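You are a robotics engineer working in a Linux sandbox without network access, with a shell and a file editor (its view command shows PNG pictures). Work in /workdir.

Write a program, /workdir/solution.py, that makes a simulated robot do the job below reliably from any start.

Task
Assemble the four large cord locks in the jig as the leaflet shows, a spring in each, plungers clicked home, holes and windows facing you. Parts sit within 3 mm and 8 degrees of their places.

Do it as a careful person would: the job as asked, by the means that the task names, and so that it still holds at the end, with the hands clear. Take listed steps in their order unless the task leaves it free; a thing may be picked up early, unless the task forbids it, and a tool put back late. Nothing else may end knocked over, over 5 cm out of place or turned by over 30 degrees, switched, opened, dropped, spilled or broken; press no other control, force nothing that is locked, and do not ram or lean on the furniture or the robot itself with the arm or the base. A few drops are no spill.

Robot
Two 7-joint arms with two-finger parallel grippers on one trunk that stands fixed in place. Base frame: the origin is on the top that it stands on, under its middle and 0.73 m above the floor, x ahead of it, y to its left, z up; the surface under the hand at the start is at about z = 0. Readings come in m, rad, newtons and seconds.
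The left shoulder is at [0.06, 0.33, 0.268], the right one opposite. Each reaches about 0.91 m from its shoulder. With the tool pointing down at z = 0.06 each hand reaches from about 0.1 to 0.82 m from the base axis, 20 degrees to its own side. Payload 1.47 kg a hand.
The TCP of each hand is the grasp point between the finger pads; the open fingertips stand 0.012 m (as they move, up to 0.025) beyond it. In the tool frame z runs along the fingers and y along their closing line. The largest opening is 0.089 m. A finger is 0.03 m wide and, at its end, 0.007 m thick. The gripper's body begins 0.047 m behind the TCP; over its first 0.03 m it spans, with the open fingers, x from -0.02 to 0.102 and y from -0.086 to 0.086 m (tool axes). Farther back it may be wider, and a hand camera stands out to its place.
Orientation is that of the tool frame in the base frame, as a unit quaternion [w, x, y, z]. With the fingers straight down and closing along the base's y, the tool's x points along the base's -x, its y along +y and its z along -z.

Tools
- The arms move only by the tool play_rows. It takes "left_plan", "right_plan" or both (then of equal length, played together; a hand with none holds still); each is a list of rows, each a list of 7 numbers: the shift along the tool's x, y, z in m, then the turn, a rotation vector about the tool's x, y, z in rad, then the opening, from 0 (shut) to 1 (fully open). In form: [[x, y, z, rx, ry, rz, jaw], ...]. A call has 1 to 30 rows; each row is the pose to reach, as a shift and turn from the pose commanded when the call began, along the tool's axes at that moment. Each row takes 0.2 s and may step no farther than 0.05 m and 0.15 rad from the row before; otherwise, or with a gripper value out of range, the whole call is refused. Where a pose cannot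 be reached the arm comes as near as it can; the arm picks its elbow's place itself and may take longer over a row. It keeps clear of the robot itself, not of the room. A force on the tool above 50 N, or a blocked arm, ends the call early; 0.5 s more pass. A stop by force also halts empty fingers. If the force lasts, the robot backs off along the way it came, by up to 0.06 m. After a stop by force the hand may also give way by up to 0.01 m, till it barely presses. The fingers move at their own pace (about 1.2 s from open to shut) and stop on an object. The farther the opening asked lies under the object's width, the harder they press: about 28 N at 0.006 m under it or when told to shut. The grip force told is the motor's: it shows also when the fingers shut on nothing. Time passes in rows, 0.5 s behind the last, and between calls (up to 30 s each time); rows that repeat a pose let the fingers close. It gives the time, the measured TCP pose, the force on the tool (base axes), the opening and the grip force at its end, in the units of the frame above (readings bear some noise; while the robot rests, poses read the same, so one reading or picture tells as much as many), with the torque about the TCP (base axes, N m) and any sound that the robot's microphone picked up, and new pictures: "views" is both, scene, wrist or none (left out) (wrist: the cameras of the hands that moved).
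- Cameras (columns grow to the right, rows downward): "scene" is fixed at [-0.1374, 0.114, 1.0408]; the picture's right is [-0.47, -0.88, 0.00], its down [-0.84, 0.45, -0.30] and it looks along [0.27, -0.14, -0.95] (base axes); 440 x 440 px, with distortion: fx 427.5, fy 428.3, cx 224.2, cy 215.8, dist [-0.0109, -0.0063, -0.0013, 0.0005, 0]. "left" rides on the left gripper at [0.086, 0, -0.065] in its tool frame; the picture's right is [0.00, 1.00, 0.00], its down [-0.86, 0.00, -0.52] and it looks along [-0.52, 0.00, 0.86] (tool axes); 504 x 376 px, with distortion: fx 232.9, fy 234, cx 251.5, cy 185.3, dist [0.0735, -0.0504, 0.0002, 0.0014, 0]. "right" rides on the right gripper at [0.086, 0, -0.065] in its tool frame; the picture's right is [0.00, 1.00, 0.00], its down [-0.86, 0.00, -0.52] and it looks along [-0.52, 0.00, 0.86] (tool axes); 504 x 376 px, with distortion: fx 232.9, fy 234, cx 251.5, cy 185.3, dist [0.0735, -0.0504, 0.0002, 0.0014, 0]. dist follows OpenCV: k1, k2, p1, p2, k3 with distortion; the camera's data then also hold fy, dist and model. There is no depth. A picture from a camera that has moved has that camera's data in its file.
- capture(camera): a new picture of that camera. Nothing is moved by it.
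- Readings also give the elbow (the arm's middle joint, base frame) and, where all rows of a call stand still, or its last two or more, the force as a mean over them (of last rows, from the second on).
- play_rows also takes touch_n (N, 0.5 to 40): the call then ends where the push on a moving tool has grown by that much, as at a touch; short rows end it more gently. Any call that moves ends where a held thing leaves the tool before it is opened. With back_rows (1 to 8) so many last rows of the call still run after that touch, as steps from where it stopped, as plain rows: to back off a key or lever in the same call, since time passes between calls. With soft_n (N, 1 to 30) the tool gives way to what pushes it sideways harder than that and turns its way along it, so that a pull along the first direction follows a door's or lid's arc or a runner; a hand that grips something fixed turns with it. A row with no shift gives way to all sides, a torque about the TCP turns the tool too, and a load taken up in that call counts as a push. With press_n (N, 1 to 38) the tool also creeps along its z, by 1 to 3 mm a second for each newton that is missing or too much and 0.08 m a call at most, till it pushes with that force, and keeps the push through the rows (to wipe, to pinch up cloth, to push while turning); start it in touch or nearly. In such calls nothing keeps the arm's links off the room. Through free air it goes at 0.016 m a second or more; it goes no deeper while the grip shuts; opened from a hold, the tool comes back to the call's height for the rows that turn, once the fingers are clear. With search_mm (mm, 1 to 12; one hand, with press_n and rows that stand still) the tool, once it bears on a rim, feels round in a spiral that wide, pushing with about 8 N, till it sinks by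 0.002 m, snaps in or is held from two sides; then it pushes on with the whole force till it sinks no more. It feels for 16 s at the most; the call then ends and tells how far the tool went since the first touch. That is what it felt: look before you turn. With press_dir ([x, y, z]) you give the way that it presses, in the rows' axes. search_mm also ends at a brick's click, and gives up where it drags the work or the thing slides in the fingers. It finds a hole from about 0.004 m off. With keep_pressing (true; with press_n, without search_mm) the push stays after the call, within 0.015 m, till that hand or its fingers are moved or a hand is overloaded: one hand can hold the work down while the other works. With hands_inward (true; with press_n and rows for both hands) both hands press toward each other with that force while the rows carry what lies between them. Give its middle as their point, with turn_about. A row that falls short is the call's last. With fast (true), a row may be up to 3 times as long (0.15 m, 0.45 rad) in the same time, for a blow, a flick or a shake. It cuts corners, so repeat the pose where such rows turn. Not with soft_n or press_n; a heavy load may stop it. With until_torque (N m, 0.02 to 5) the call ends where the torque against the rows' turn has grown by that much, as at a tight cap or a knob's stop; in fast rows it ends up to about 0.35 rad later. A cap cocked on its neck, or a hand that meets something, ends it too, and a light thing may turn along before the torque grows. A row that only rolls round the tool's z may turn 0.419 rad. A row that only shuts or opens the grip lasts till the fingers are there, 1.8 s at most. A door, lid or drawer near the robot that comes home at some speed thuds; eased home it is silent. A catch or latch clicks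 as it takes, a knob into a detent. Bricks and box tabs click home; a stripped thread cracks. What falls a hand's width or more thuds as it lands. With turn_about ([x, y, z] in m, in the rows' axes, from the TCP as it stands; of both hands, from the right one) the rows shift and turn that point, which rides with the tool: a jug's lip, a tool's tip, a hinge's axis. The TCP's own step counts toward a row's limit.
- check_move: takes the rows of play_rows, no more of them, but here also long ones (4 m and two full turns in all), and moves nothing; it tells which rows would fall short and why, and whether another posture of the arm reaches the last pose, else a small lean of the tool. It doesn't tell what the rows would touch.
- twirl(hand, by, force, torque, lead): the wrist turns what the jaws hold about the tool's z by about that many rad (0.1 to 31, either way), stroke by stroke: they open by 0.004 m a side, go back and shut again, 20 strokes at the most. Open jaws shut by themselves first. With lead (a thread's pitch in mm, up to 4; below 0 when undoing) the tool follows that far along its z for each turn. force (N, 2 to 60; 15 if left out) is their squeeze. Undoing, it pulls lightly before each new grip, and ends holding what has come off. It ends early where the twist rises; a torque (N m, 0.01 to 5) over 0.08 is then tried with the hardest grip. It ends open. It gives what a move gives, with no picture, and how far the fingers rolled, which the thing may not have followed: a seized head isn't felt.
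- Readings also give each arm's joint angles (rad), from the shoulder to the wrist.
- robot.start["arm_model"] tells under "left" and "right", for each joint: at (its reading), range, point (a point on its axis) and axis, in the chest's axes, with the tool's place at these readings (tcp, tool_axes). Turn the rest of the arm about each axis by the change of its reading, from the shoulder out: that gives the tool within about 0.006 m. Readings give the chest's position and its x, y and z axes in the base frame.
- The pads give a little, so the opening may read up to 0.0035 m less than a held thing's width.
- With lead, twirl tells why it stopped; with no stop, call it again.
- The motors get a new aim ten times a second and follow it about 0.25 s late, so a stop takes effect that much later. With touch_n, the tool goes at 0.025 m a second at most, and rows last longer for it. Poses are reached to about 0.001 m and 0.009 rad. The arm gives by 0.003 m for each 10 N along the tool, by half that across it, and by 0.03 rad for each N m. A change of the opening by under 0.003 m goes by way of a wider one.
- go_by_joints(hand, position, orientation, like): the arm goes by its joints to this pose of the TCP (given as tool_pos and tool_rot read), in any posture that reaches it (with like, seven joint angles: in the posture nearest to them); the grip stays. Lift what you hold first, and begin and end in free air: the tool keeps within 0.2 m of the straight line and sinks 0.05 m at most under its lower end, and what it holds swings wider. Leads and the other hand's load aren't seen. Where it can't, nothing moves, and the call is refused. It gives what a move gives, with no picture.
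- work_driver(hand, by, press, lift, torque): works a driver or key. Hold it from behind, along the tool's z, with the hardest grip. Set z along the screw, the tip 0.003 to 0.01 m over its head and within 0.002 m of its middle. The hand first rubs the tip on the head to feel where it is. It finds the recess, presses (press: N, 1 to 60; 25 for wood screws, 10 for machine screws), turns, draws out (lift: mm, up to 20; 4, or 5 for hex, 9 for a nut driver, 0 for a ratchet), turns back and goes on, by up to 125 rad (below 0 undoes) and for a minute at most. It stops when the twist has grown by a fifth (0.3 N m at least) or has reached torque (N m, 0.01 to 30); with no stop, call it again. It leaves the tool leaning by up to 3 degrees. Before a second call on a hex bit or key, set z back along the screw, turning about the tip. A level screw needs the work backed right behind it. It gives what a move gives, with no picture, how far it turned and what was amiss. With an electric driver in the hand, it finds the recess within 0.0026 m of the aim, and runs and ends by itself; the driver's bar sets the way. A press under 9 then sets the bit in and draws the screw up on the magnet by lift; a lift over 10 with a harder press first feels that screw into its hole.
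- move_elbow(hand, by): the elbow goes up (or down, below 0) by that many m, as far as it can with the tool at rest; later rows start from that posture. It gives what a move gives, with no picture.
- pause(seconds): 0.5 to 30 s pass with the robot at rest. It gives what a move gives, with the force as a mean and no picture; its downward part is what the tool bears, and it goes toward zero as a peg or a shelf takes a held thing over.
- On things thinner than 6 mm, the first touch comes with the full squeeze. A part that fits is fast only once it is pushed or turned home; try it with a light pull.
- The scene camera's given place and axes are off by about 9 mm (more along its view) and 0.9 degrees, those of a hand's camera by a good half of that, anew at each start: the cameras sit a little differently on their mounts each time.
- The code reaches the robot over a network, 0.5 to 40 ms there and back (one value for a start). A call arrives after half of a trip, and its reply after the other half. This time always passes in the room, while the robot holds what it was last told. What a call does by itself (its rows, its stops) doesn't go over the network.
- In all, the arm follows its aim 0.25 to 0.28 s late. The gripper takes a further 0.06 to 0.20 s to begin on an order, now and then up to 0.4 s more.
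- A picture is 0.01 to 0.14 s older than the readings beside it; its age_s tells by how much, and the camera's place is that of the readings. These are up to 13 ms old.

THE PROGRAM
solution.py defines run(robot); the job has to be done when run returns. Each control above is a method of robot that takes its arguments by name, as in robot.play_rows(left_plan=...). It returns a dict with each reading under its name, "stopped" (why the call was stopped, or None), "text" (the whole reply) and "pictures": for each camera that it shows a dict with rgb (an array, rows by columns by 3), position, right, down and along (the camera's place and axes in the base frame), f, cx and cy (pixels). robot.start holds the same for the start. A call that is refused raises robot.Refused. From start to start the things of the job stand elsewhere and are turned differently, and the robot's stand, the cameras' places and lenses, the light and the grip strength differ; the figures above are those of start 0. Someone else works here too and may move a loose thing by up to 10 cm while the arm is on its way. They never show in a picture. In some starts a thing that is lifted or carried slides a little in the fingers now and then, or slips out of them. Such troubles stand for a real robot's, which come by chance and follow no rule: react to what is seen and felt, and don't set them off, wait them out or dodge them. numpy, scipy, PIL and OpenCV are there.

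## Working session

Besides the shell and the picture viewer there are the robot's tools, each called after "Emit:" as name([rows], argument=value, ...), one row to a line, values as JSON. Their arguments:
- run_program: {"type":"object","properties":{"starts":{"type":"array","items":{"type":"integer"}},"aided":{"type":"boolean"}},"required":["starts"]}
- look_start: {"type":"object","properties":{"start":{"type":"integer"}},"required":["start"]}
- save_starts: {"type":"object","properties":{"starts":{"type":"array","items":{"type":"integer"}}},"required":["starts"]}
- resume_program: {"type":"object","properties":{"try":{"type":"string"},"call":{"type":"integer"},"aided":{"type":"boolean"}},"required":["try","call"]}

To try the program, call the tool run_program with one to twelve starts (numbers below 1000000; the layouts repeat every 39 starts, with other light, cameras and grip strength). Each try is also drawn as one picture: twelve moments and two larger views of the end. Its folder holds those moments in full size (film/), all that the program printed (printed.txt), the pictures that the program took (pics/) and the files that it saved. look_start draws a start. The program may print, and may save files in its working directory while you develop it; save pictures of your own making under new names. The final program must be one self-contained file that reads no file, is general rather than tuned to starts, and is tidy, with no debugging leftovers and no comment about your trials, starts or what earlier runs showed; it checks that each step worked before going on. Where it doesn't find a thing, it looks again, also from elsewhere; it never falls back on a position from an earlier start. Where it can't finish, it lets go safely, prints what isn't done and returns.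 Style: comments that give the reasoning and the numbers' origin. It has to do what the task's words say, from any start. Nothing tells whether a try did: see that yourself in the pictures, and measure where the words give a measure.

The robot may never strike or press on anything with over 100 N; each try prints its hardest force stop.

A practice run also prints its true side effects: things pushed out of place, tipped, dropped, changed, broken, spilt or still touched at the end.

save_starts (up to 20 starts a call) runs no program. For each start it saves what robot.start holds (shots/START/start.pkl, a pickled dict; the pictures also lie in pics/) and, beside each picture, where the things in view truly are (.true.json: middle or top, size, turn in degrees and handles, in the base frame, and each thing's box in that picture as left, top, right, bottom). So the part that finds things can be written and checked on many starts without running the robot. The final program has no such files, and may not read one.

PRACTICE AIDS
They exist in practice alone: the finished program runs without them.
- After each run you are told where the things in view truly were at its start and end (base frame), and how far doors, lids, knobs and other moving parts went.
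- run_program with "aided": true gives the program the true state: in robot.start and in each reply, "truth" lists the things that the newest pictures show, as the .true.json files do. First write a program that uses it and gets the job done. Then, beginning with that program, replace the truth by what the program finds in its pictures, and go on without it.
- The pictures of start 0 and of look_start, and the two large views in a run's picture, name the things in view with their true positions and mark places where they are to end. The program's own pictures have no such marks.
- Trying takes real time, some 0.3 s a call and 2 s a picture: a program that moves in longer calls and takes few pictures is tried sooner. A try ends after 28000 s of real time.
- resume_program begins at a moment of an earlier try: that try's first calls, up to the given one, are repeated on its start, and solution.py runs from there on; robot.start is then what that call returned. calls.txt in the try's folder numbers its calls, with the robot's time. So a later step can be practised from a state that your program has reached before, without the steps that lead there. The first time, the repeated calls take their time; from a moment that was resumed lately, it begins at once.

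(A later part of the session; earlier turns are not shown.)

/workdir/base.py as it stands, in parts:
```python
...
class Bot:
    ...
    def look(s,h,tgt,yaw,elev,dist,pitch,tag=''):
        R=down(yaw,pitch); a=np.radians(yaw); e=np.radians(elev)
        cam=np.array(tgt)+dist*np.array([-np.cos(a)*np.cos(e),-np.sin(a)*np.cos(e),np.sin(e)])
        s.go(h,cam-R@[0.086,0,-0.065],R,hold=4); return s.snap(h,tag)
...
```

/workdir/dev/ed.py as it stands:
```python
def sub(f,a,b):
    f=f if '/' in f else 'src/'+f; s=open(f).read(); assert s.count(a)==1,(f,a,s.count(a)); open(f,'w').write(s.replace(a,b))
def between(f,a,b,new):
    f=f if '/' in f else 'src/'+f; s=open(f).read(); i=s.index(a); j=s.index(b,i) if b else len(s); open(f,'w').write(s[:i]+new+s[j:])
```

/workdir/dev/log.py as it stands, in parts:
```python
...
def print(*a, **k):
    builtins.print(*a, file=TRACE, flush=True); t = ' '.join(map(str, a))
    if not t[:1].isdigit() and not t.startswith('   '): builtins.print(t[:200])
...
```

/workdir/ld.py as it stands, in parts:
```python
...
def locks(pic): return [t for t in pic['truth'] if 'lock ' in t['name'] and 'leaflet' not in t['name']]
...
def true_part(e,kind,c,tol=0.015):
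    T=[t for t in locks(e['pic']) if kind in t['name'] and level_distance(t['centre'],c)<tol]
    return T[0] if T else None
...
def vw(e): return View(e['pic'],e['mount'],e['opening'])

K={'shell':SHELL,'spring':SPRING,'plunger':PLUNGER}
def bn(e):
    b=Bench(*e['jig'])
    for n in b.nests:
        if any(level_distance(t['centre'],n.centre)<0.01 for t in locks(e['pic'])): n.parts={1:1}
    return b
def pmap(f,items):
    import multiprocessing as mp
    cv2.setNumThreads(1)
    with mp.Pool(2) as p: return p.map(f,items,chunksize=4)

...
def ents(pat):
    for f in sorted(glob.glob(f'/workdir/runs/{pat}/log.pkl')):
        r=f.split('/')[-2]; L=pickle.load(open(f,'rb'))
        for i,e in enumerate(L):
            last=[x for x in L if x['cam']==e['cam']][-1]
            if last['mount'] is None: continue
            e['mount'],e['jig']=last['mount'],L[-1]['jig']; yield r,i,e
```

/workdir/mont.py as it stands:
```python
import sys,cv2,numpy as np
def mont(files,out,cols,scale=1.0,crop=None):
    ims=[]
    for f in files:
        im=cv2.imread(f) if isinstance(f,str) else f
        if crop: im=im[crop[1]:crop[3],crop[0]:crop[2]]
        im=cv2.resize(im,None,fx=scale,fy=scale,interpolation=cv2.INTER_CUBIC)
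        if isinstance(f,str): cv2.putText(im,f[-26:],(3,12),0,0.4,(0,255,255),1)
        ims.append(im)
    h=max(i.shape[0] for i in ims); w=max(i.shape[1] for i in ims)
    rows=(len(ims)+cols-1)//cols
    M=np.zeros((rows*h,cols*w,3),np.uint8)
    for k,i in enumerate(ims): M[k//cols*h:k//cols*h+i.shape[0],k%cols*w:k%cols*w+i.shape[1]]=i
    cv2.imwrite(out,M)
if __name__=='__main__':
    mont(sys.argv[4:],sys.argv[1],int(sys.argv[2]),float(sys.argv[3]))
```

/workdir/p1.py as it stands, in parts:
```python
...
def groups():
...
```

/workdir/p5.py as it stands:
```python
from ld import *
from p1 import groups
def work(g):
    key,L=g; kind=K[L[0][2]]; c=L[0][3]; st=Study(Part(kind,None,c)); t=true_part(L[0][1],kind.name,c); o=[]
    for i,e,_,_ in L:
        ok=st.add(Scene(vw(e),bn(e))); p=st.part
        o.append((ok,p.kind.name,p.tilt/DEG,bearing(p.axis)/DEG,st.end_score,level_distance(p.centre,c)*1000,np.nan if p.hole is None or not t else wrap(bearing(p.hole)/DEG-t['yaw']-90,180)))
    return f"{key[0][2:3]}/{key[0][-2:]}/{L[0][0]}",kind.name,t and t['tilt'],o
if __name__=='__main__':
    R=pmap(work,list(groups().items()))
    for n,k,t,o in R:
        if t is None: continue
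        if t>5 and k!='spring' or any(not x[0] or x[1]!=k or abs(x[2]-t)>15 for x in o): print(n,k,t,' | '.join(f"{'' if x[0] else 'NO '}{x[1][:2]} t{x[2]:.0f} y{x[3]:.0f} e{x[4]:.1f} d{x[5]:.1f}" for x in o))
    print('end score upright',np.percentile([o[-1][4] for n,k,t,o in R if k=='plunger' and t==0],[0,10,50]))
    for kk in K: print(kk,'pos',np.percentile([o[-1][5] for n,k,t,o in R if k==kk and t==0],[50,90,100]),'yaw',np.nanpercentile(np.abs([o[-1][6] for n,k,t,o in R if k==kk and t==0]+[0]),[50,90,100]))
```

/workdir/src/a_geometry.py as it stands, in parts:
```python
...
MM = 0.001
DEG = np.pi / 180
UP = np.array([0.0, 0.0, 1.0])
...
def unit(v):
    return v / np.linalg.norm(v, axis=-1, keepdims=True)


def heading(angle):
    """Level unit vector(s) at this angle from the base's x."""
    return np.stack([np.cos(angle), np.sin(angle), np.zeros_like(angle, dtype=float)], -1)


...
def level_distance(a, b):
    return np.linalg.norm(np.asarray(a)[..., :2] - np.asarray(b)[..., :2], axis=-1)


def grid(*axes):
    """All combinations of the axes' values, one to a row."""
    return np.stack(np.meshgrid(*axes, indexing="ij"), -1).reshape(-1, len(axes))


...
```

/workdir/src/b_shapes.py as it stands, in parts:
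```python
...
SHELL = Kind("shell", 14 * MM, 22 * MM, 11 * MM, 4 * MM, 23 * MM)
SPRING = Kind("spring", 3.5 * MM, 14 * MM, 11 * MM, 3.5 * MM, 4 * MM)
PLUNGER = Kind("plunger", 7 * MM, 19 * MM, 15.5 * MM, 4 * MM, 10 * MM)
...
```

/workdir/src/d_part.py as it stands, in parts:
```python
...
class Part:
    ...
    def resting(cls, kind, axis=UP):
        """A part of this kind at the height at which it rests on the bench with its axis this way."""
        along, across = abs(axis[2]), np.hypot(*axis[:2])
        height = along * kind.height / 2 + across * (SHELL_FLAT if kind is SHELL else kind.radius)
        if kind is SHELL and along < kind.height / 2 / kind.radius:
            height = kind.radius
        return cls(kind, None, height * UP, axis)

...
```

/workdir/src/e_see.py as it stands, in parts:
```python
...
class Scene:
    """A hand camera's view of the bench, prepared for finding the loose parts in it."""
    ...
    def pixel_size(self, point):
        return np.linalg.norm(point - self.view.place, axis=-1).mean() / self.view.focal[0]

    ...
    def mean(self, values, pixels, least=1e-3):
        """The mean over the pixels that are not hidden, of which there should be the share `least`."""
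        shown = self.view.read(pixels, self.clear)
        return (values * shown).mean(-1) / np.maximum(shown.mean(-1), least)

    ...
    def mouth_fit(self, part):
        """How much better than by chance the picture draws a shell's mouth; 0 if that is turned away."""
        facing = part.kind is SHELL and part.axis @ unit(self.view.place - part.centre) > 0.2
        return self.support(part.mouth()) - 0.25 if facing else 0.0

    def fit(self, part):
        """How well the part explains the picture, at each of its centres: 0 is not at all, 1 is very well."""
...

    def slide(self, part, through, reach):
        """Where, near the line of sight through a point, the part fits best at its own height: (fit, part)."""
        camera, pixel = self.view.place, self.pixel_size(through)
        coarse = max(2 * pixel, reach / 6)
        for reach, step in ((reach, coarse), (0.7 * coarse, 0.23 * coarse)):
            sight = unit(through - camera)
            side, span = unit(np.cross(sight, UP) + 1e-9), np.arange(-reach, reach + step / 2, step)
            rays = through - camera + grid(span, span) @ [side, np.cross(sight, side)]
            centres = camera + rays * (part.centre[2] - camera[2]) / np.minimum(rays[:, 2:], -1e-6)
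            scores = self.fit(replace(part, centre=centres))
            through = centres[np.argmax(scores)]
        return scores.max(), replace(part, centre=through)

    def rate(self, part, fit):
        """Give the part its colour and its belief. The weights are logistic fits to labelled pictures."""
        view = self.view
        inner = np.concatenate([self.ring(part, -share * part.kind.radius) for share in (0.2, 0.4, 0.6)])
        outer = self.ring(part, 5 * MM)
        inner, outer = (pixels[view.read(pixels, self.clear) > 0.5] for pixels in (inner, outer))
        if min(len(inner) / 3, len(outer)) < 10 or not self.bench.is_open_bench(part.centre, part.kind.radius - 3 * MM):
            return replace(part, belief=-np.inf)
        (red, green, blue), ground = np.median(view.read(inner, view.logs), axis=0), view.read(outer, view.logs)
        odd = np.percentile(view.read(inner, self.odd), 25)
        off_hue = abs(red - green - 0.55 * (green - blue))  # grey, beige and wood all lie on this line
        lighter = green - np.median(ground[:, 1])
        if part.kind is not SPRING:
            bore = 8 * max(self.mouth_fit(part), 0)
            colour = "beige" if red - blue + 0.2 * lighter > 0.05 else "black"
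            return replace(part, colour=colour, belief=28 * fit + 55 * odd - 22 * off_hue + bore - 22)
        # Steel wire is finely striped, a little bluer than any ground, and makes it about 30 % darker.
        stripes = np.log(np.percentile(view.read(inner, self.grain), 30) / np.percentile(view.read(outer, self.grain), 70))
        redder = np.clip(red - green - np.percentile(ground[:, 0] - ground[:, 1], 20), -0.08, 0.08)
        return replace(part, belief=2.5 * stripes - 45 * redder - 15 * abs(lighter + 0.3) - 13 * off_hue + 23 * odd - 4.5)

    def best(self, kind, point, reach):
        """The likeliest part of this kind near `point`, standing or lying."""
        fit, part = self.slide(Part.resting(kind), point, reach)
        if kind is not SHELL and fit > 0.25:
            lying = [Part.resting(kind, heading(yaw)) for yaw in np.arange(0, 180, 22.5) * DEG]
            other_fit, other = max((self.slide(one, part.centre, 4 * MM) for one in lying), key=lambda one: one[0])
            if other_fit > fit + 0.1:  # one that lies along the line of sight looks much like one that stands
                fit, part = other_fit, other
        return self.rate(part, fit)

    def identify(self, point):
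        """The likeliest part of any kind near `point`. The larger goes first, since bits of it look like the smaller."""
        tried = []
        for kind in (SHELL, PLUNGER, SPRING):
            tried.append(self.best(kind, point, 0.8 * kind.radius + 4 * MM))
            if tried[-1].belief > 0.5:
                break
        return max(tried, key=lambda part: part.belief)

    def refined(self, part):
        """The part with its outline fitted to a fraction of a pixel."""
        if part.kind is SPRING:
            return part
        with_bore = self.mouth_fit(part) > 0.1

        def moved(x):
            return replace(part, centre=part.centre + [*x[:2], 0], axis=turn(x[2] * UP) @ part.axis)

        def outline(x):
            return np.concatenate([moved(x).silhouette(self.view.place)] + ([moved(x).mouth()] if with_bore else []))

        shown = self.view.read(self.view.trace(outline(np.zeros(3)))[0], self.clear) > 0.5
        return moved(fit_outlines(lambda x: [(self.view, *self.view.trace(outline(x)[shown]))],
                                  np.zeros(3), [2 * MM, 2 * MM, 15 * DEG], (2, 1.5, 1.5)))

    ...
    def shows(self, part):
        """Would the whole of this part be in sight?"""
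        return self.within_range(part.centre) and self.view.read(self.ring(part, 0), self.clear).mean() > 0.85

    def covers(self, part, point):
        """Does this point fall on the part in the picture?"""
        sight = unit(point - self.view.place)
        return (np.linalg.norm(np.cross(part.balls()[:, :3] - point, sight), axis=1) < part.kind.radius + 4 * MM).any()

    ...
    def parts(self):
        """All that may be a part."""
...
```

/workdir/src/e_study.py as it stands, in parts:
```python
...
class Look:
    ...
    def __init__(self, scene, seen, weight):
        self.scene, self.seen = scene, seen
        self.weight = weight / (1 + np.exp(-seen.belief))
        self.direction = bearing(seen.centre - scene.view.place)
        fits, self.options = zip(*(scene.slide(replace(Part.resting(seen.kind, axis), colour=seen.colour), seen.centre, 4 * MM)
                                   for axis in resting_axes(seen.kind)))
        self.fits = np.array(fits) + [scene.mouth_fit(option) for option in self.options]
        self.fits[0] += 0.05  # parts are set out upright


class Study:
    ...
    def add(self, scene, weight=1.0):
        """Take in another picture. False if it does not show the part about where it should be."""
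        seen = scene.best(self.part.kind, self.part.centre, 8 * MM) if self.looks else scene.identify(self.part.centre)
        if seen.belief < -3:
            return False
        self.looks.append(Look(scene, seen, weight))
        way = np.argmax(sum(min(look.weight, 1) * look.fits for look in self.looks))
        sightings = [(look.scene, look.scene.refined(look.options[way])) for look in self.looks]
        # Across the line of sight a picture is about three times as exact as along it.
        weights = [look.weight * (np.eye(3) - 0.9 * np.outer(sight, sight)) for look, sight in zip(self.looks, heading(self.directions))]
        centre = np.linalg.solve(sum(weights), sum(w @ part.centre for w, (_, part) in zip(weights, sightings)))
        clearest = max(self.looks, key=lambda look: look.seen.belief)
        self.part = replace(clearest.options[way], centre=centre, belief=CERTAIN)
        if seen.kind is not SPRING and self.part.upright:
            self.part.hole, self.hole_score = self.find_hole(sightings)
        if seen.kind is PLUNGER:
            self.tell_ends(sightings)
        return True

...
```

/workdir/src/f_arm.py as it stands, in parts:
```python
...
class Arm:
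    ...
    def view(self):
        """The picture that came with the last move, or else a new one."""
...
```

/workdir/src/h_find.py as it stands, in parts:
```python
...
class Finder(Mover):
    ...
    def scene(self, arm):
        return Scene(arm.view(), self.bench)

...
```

```bash
cd /workdir && cat > p6.py <<'E'
from ld import *
from p1 import groups
def work(g):
    key,L=g; c=L[0][3]; t=true_part(L[0][1],L[0][2],c); out=[]; rng=np.random.default_rng(L[0][0])
    for i,e,kn,_ in L[:4]:
        sc=Scene(vw(e),bn(e)); p=c+np.r_[rng.normal(0,0.0015,2),0]; o=[]
        for kind in (SHELL,PLUNGER,SPRING):
            b=sc.best(kind,p,0.8*kind.radius+4*MM); o.append((b.belief,float(sc.fit(b)),sc.mouth_fit(b),level_distance(b.centre,c)*1000))
        out.append((f"{key[0][2:3]}/{key[0][-2:]}/{i}",kn,t['tilt'] if t else -1,np.array(o)))
    return out
if __name__=='__main__':
    R=sum(pmap(work,list(groups().items())),[]); pickle.dump(R,open('kinds.pkl','wb'))
    for k,kn in enumerate(('shell','plunger','spring')):
      for up in (1,0):
        X=np.array([r[3] for r in R if r[1]==kn and r[2]>=0 and (r[2]<5)==up]); print(kn,'up' if up else 'toppled',len(X))
        for j in range(3): print('   as',j,'belief',np.percentile(np.maximum(X[:,j,0],-30),[0,10,50,90,100]).round(1),'fit',np.percentile(X[:,j,1],[0,10,50,90,100]).round(2))
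    for n,kn,t,o in R:
        if kn=='plunger' and (o[0,0]>0 or o[1,0]<0) or kn=='shell' and o[0,0]<3: print(n,kn,t,o[:2].round(2).tolist())
E
python p6.py
```

```text
shell up 51
   as 0 belief [-0.1  5.4 10.6 12.4 15.6] fit [0.51 0.62 0.79 0.87 0.9 ]
   as 1 belief [-8.7 -5.5 -1.6  3.   5.8] fit [0.34 0.37 0.43 0.51 0.57]
   as 2 belief [-19.3 -15.6 -10.1  -0.9   2.3] fit [0.46 0.63 0.78 0.96 1.14]
shell toppled 16
   as 0 belief [-3.9  0.9  6.8  8.1  8.4] fit [0.41 0.52 0.83 0.86 0.88]
   as 1 belief [-8.1 -7.1 -4.6  0.2  3. ] fit [0.32 0.35 0.42 0.52 0.54]
   as 2 belief [-20.5 -15.5  -9.6  -1.4   2.2] fit [0.43 0.52 0.68 0.84 0.9 ]
plunger up 65
   as 0 belief [-30.  -10.5  -6.1  -1.6   3.4] fit [0.19 0.24 0.34 0.48 0.63]
   as 1 belief [ 1.7  5.5  9.2 12.4 14. ] fit [0.52 0.63 0.74 0.87 0.9 ]
   as 2 belief [-17.  -13.3  -6.1  -1.3   4.2] fit [0.58 0.64 0.8  0.99 1.08]
plunger toppled 44
   as 0 belief [-11.3  -9.4  -4.6   0.9   6.3] fit [0.21 0.27 0.37 0.56 0.64]
   as 1 belief [-12.1  -7.8   4.   11.3  14.3] fit [0.22 0.24 0.61 0.78 0.9 ]
   as 2 belief [-16.7 -12.6  -7.5  -2.4   0.8] fit [0.58 0.7  0.82 0.99 1.15]
spring up 57
   as 0 belief [-30.  -21.6 -13.1 -10.8  -5.5] fit [0.13 0.16 0.2  0.27 0.33]
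   as 1 belief [-30.  -12.9 -10.   -6.7  -3.4] fit [0.19 0.22 0.28 0.38 0.5 ]
   as 2 belief [-1.5  1.6  5.5  6.9  9.1] fit [0.97 1.26 1.54 1.68 1.89]
spring toppled 36
   as 0 belief [-30.  -15.2 -13.1 -11.4  -9.1] fit [0.11 0.16 0.21 0.26 0.31]
   as 1 belief [-15.1 -14.1 -11.   -7.1   0.2] fit [0.15 0.18 0.24 0.34 0.51]
   as 2 belief [ 1.8  2.4  5.1  7.2 11.2] fit [1.02 1.23 1.46 1.65 1.89]
7/48/13 shell 0 [[-0.12, 0.56, -0.16, 3.58], [-2.52, 0.48, 0.0, 7.1]]
7/48/52 plunger 0 [[3.39, 0.63, -0.1, 4.34], [12.41, 0.78, 0.0, 0.96]]
8/42/17 plunger 89 [[-10.17, 0.32, -0.06, 4.53], [-12.09, 0.22, 0.0, 3.24]]
8/42/19 plunger 89 [[2.45, 0.57, -0.13, 5.91], [-0.85, 0.48, 0.0, 6.2]]
8/42/39 plunger 89 [[-5.78, 0.36, 0.1, 20.69], [-8.9, 0.23, 0.0, 15.71]]
8/42/42 plunger 89 [[-1.99, 0.49, -0.27, 6.08], [-8.59, 0.24, 0.0, 5.64]]
8/42/58 shell 180 [[-3.89, 0.41, -0.3, 10.66], [-5.16, 0.39, 0.0, 2.49]]
8/44/11 plunger 0 [[0.76, 0.57, -0.13, 5.83], [4.87, 0.69, 0.0, 0.93]]
8/44/18 plunger 89 [[-0.72, 0.54, -0.03, 7.77], [-0.09, 0.54, 0.0, 2.54]]
8/44/28 shell 0 [[0.07, 0.51, -0.11, 26.23], [-4.92, 0.34, 0.0, 8.32]]
8/44/41 plunger 89 [[-1.97, 0.48, -0.25, 5.6], [-6.91, 0.24, 0.0, 10.04]]
8/44/42 plunger 89 [[0.18, 0.54, -0.08, 6.17], [6.02, 0.78, 0.0, 0.25]]
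8/44/44 plunger 89 [[1.17, 0.61, -0.15, 6.64], [-6.79, 0.32, 0.0, 9.4]]
8/44/62 plunger 89 [[-3.51, 0.45, -0.25, 10.15], [-8.2, 0.23, 0.0, 14.53]]
8/46/33 plunger 0 [[0.18, 0.54, -0.06, 5.81], [8.34, 0.69, 0.0, 1.58]]
8/48/19 plunger 180 [[3.16, 0.57, 0.23, 27.87], [4.71, 0.64, 0.0, 1.72]]
8/48/20 plunger 180 [[6.31, 0.64, 0.35, 27.89], [1.8, 0.62, 0.0, 0.97]]
8/49/14 plunger 89 [[-2.49, 0.37, -0.26, 25.48], [-4.32, 0.31, 0.0, 7.67]]
8/49/16 plunger 89 [[-1.56, 0.35, -0.04, 6.81], [-7.63, 0.31, 0.0, 9.58]]
8/49/36 plunger 89 [[2.53, 0.58, -0.01, 1.46], [8.59, 0.77, 0.0, 0.66]]
8/49/46 plunger 89 [[-3.96, 0.34, -0.22, 1.86], [-6.05, 0.24, 0.0, 3.82]]
8/49/47 plunger 89 [[-4.44, 0.37, -0.14, 6.33], [-7.92, 0.31, 0.0, 11.9]]
8/52/28 shell 34 [[1.49, 0.57, -0.24, 2.48], [-3.63, 0.42, 0.0, 12.85]]
8/52/29 shell 34 [[0.36, 0.47, 0.01, 9.32], [2.98, 0.53, 0.0, 20.59]]
8/52/31 shell 34 [[2.7, 0.67, -0.23, 2.85], [-2.65, 0.46, 0.0, 4.59]]
```

```bash
cd /workdir && cat s6.py | cut -c1-260; cat s7.py | cut -c1-260 | head -30
```

```text
from ld import *
def job(a):
    r,i,e=a; v=vw(e); t=time.time(); S=Scene(v,bn(e)); P=S.parts(); dt=time.time()-t; rows=[]; used=set()
    for t in locks(e['pic']):
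        c=np.array(t['centre']); k=K[t['name'].split()[-1]]; tp=Part(k,None,c)
        if c[2]>0.016: continue
        m=[p for p in P if S.covers(tp,p.centre)]; used|=set(map(id,m))
        if S.shows(tp) or m:
            p=max(m,key=lambda p:p.belief) if m else None; f=None
            if p and k is not SPRING:
                inner=np.concatenate([S.ring(p,-s*p.kind.radius) for s in(.2,.4,.6)]); f=np.r_[np.median(v.read(inner,v.logs),axis=0),np.median(v.read(S.ring(p,.005),v.logs),axis=0),np.percentile(v.read(inner,v.logs),75,axis=0)]
            rows.append(dict(r=r,i=i,k=k.name,c=c,d=np.linalg.norm(c-v.place),p=p and (p.kind.name,p.colour,p.centre,p.axis,p.belief),f=f,tilt=t['tilt'],tag=e['tag']))
    return rows,[(r,i,p.kind.name,p.centre,p.belief) for p in P if id(p) not in used],dt
E=[(r,i,e) for r,i,e in entries() if not e['held'] and any(k in e['tag'] for k in('locate','somewhere','inspect','pick'))][::int(sys.argv[1])]
R=pmap(job,E); pickle.dump(R,open('sight.pkl','wb'))
from ld import *
from collections import Counter
R=pickle.load(open('sight.pkl','rb')); rows=sum([x[0] for x in R],[]); FP=sum([x[1] for x in R],[]); print(len(R),'pics',np.mean([x[2] for x in R]))
for k in K:
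    Q=[x for x in rows if x['k']==k]
    print(k,len(Q),dict(Counter('none' if not x['p'] else x['p'][0] if x['p'][0]!=k else ('lying' if x['p'][3][2]<.5 else 'weak' if x['p'][4]<0 else 'ok') for x in Q)),
      'err',np.percentile([level_distance(x['c'],x['p'][2])*1000 for x in Q if x['p'] and x['p'][0]==k],[50,90,99]).round(1),'FP>',[(f,sum(int(x[4]>f) for x in FP if x[2]==k)) for f in(-4,-2,0,2)])
E={(r,i):e for r,i,e in entries()}
B=[x for x in rows if not x['p'] or x['p'][0]!=x['k'] or x['p'][3][2]<.5]; B.sort(key=lambda x:x['d'])
mont([label(crop(vw(E[x['r'],x['i']]),x['c'],0.03,140,0.8),f"{x['r'][-2:]} {x['i']} {x['d']*1000:.0f} "+(f"{x['p'][0][:2]}{'UL'[int(x['p'][3][2]<.5)]}{x['p'][4]:.0f}" if x['p'] else '')) for x in B[:48]],'v/a.png',12)
# colour
for k in('shell','plunger'):
    Q=[x for x in rows if x['k']==k and x['p'] and x['p'][0]==k]; X=np.array([x['f'] for x in Q])
    y=np.array([np.median([q['f'][0]-q['f'][2]+.25*(q['f'][1]-q['f'][4]) for q in Q if q['r']==x['r'] and level_distance(q['c'],x['c'])<.003])>.1 for x in Q])
    for nm,z in(('rb',X[:,0]-X[:,2]),('.15',X[:,0]-X[:,2]+.15*(X[:,1]-X[:,4])),('.25',X[:,0]-X[:,2]+.25*(X[:,1]-X[:,4])),('.4',X[:,0]-X[:,2]+.4*(X[:,1]-X[:,4])),('hi.25',X[:,6]-X[:,8]+.25*(X[:,7]-X[:,4]))):
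        print(k,nm,'black top',np.sort(z[~y])[-4:].round(2),'beige low',np.sort(z[y])[:4].round(2))
```

```bash
cd /workdir && cat > p7.py <<'E'
from ld import *
from collections import Counter
def job(a):
    r,i,e=a; v=vw(e); t=time.time(); S=Scene(v,bn(e)); P=S.parts(); dt=time.time()-t; rows=[]; used=set()
    for t in locks(e['pic']):
        c=np.array(t['centre']); k=K[t['name'].split()[-1]]; tp=Part(k,None,c)
        m=[p for p in P if S.covers(tp,p.centre)]; used|=set(map(id,m))
        if c[2]>0.016: continue
        if S.shows(tp) or m:
            p=max(m,key=lambda p:p.belief) if m else None
            rows.append(dict(r=r,i=i,k=k.name+('*' if t['tilt']>5 else ''),c=c,d=np.linalg.norm(c-v.place),p=p and (p.kind.name,p.colour,p.centre,p.axis,p.belief)))
    return rows,[(r,i,p.kind.name,p.centre,p.belief) for p in P if id(p) not in used],dt
E=[(r,i,e) for pat in sys.argv[1].split(',') for r,i,e in ents(pat) if not e['held'] and e['opening']>0.08 and (any(k in e['tag'] for k in('locate','somewhere')) or not e['tag'])]
R=pmap(job,E); pickle.dump(R,open('sight.pkl','wb'))
rows=sum([x[0] for x in R],[]); FP=sum([x[1] for x in R],[]); print(len(R),'pics',np.mean([x[2] for x in R]))
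for k in sorted({x['k'] for x in rows}):
    Q=[x for x in rows if x['k']==k]; kk=k.strip('*')
    print(k,len(Q),dict(Counter('none' if not x['p'] else x['p'][0] if x['p'][0]!=kk else 'weak' if x['p'][4]<0 else 'lying' if x['p'][3][2]<.5 else 'stands' for x in Q)),
      'err',np.percentile([level_distance(x['c'],x['p'][2])*1000 for x in Q if x['p'] and x['p'][0]==kk],[50,90,99]).round(1),'FP>',[sum(int(x[4]>f) for x in FP if x[2]==k) for f in(-4,-2,0,2)])
E
python p7.py '017_*,018_*'
cat > /tmp/e4.py <<'E'
import sys; sys.path.insert(0,'dev')
from ed import *
between('e_see.py','    def slide(','    def rate(','''    def sweep(self, part, through, reach, step):
        """Where, near the line of sight through a point, the part fits best at its own height: (fit, part)."""
        camera = self.view.place
        sight = unit(through - camera)
        side, span = unit(np.cross(sight, UP) + 1e-9), np.arange(-reach, reach + step / 2, step)
        rays = through - camera + grid(span, span) @ [side, np.cross(sight, side)]
        centres = camera + rays * (part.centre[2] - camera[2]) / np.minimum(rays[:, 2:], -1e-6)
        scores = self.fit(replace(part, centre=centres))
        return scores.max(), replace(part, centre=centres[np.argmax(scores)])

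    def slide(self, options, through, reach):
        """The best of these parts by a coarse sweep, then a fine one: (fit, part)."""
        coarse = max(2 * self.pixel_size(through), reach / 6)
        _, part = max((self.sweep(option, through, reach, coarse) for option in options), key=lambda found: found[0])
        return self.sweep(part, part.centre, 0.7 * coarse, 0.23 * coarse)

''')
between('e_see.py','    def best(','    def refined(','''    def best(self, kind, point, reach):
        """The likeliest part of this kind near `point`, standing or lying."""
        fit, part = self.slide([Part.resting(kind)], point, reach)
        if kind is not SHELL:
            lying = [Part.resting(kind, axis) for axis in heading(np.arange(0, 180, 22.5) * DEG)]
            other_fit, other = self.slide(lying, point, min(reach, 7 * MM))
            if other_fit > fit + 0.1:  # one that lies along the line of sight looks much like one that stands
                fit, part = other_fit, other
        return self.rate(part, fit)

    def identify(self, point):
        """The likeliest part of any kind at `point`. The larger goes first, since bits of it look like the smaller."""
        tried = []
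        for kind in (SHELL, PLUNGER, SPRING):
            tried.append(self.best(kind, point, 0.8 * kind.radius + 4 * MM))
            if tried[-1].belief > 4 and self.covers(tried[-1], point, 0):
                break
        return max(tried, key=lambda part: part.belief - 6 * (not self.covers(part, point, 0)) - 2 * (part.kind is SPRING))

''')
sub('e_see.py','def covers(self, part, point):','def covers(self, part, point, margin=4 * MM):')
sub('e_see.py','part.kind.radius + 4 * MM).any()','part.kind.radius + margin).any()')
sub('e_study.py','scene.slide(replace(Part.resting(seen.kind, axis), colour=seen.colour), seen','scene.slide([replace(Part.resting(seen.kind, axis), colour=seen.colour)], seen')
E
python /tmp/e4.py; python p7.py '017_*,018_*'
```

```text
110 pics 1.657417165149342
plunger 70 {'stands': 65, 'none': 1, 'lying': 1, 'weak': 1, 'shell': 1, 'spring': 1} err [1.1 1.8 3.3] FP> [15, 12, 9, 4]
plunger* 21 {'shell': 3, 'lying': 13, 'stands': 4, 'weak': 1} err [0.9 2.2 3.5] FP> [0, 0, 0, 0]
shell 93 {'stands': 86, 'plunger': 2, 'weak': 2, 'none': 2, 'spring': 1} err [ 1.3  2.4 18.1] FP> [5, 5, 5, 5]
shell* 8 {'stands': 8} err [1.1 1.5 1.5] FP> [0, 0, 0, 0]
spring 89 {'stands': 78, 'weak': 6, 'none': 2, 'plunger': 2, 'lying': 1} err [1.2 2.  3.3] FP> [37, 15, 9, 4]
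spring* 17 {'lying': 14, 'stands': 1, 'weak': 2} err [1.4 3.3 4.5] FP> [0, 0, 0, 0]
110 pics 1.7214683359319514
plunger 70 {'stands': 65, 'none': 1, 'lying': 1, 'weak': 2, 'spring': 1} err [1.1 1.8 3.3] FP> [13, 11, 9, 4]
plunger* 21 {'shell': 3, 'lying': 12, 'weak': 2, 'stands': 4} err [1.1 2.5 5.1] FP> [0, 0, 0, 0]
shell 93 {'stands': 85, 'plunger': 4, 'weak': 2, 'none': 1, 'spring': 1} err [ 1.2  2.3 18.1] FP> [5, 5, 5, 5]
shell* 8 {'stands': 8} err [1.1 1.5 1.5] FP> [0, 0, 0, 0]
spring 89 {'stands': 79, 'weak': 5, 'plunger': 2, 'none': 2, 'lying': 1} err [1.2 2.  3.3] FP> [39, 18, 10, 5]
spring* 17 {'lying': 14, 'stands': 1, 'none': 1, 'weak': 1} err [1.5 2.2 4.3] FP> [0, 0, 0, 0]
```

```bash
cd /workdir && cat > /tmp/e5.py <<'E'
import sys; sys.path.insert(0,'dev')
from ed import *
sub('e_study.py','''        seen = scene.best(self.part.kind, self.part.centre, 8 * MM) if self.looks else scene.identify(self.part.centre)
        if seen.belief < -3:
            return False
''','''        seen = scene.identify(self.part.centre)
        if self.looks and seen.kind is not self.part.kind:
            same = scene.best(self.part.kind, self.part.centre, 8 * MM)
            if seen.belief > max(same.belief + sum(look.seen.belief for look in self.looks), 3):
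                self.looks = []  # it had been taken for the wrong kind
            else:
                seen = same
        if seen.belief < -3:
            return False
''')
E
python /tmp/e5.py; python p5.py | cut -c1-200
```

```text
8/42/16 plunger 89 pl t90 y-100 e-0.0 d1.7 | pl t90 y-100 e-0.0 d1.5 | pl t90 y-100 e-0.5 d1.6 | pl t90 y-100 e-0.5 d1.4
8/42/39 plunger 89 pl t90 y120 e0.0 d1.3 | pl t90 y-60 e-0.2 d0.7 | pl t90 y-60 e-0.6 d0.5 | pl t90 y-60 e-0.6 d0.6
8/42/56 shell 180 sh t180 y-180 e0.0 d0.6 | sh t180 y-180 e0.0 d0.7 | sh t180 y-180 e0.0 d0.8 | sh t180 y-180 e0.0 d0.9
8/44/9 plunger 0 pl t180 y-180 e-0.1 d1.5 | pl t0 y0 e1.7 d1.4 | pl t0 y0 e2.5 d1.0
8/44/15 plunger 89 pl t90 y10 e0.0 d2.4 | pl t90 y-170 e-0.5 d2.0 | pl t90 y-170 e-0.9 d1.5 | pl t90 y-170 e-0.9 d1.5
8/44/41 plunger 89 pl t90 y150 e0.0 d1.1 | pl t90 y150 e0.3 d0.4 | pl t90 y150 e0.3 d0.3 | pl t90 y150 e0.3 d0.3
8/44/62 plunger 89 pl t90 y-30 e-0.3 d1.0 | pl t90 y-30 e-0.3 d0.8 | pl t90 y-30 e-0.7 d0.8 | pl t90 y-30 e-0.7 d0.8
8/44/71 shell 180 sh t180 y-180 e0.0 d0.4 | sh t180 y-180 e0.0 d0.3 | sh t180 y-180 e0.0 d0.5 | sh t180 y-180 e0.0 d0.5
8/46/37 plunger 180 pl t180 y-180 e-0.1 d1.1 | pl t180 y-180 e-0.5 d1.2 | pl t180 y-180 e-0.8 d1.3 | pl t180 y-180 e-1.1 d1.3
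8/46/53 plunger 89 pl t90 y70 e0.0 d1.7 | pl t90 y-100 e-0.4 d2.2 | pl t90 y-100 e-0.6 d2.2 | pl t90 y-100 e-0.6 d2.1
8/48/18 plunger 180 pl t180 y-180 e-0.4 d1.5 | pl t180 y-180 e-0.6 d1.1 | pl t180 y-180 e-0.7 d0.7 | pl t180 y-180 e-0.8 d0.7
8/49/14 plunger 89 sh t100 y-90 e0.0 d27.7 | pl t0 y0 e0.7 d26.7 | pl t0 y0 e1.0 d26.7 | pl t0 y0 e2.0 d26.5
8/49/33 plunger 89 pl t90 y-170 e-0.5 d1.7 | pl t90 y-170 e-1.1 d0.7 | pl t90 y-170 e-1.1 d0.6 | pl t90 y-170 e-1.5 d0.7
8/49/45 plunger 89 pl t90 y20 e0.4 d0.5 | pl t90 y20 e0.6 d0.2 | pl t90 y20 e0.6 d0.2 | pl t90 y20 e0.8 d0.3
8/52/10 shell 180 sh t180 y-180 e0.0 d0.8 | sh t180 y-180 e0.0 d1.4 | sh t180 y-180 e0.0 d0.7 | sh t180 y-180 e0.0 d0.8
8/52/28 shell 34 pl t90 y-180 e-0.5 d31.1 | NO pl t90 y-180 e-0.5 d31.1 | NO pl t90 y-180 e-0.5 d31.1 | NO pl t90 y-180 e-0.5 d31.1
end score upright [0.9788 1.2865 2.3378]
shell pos [ 1.2917  2.4033 28.1894] yaw [ 0.9217  2.7331 83.9525]
spring pos [1.251  1.5602 1.6256] yaw [0. 0. 0.]
plunger pos [1.2111 1.4039 1.489 ] yaw [ 0.8512  2.6177 15.4324]
```

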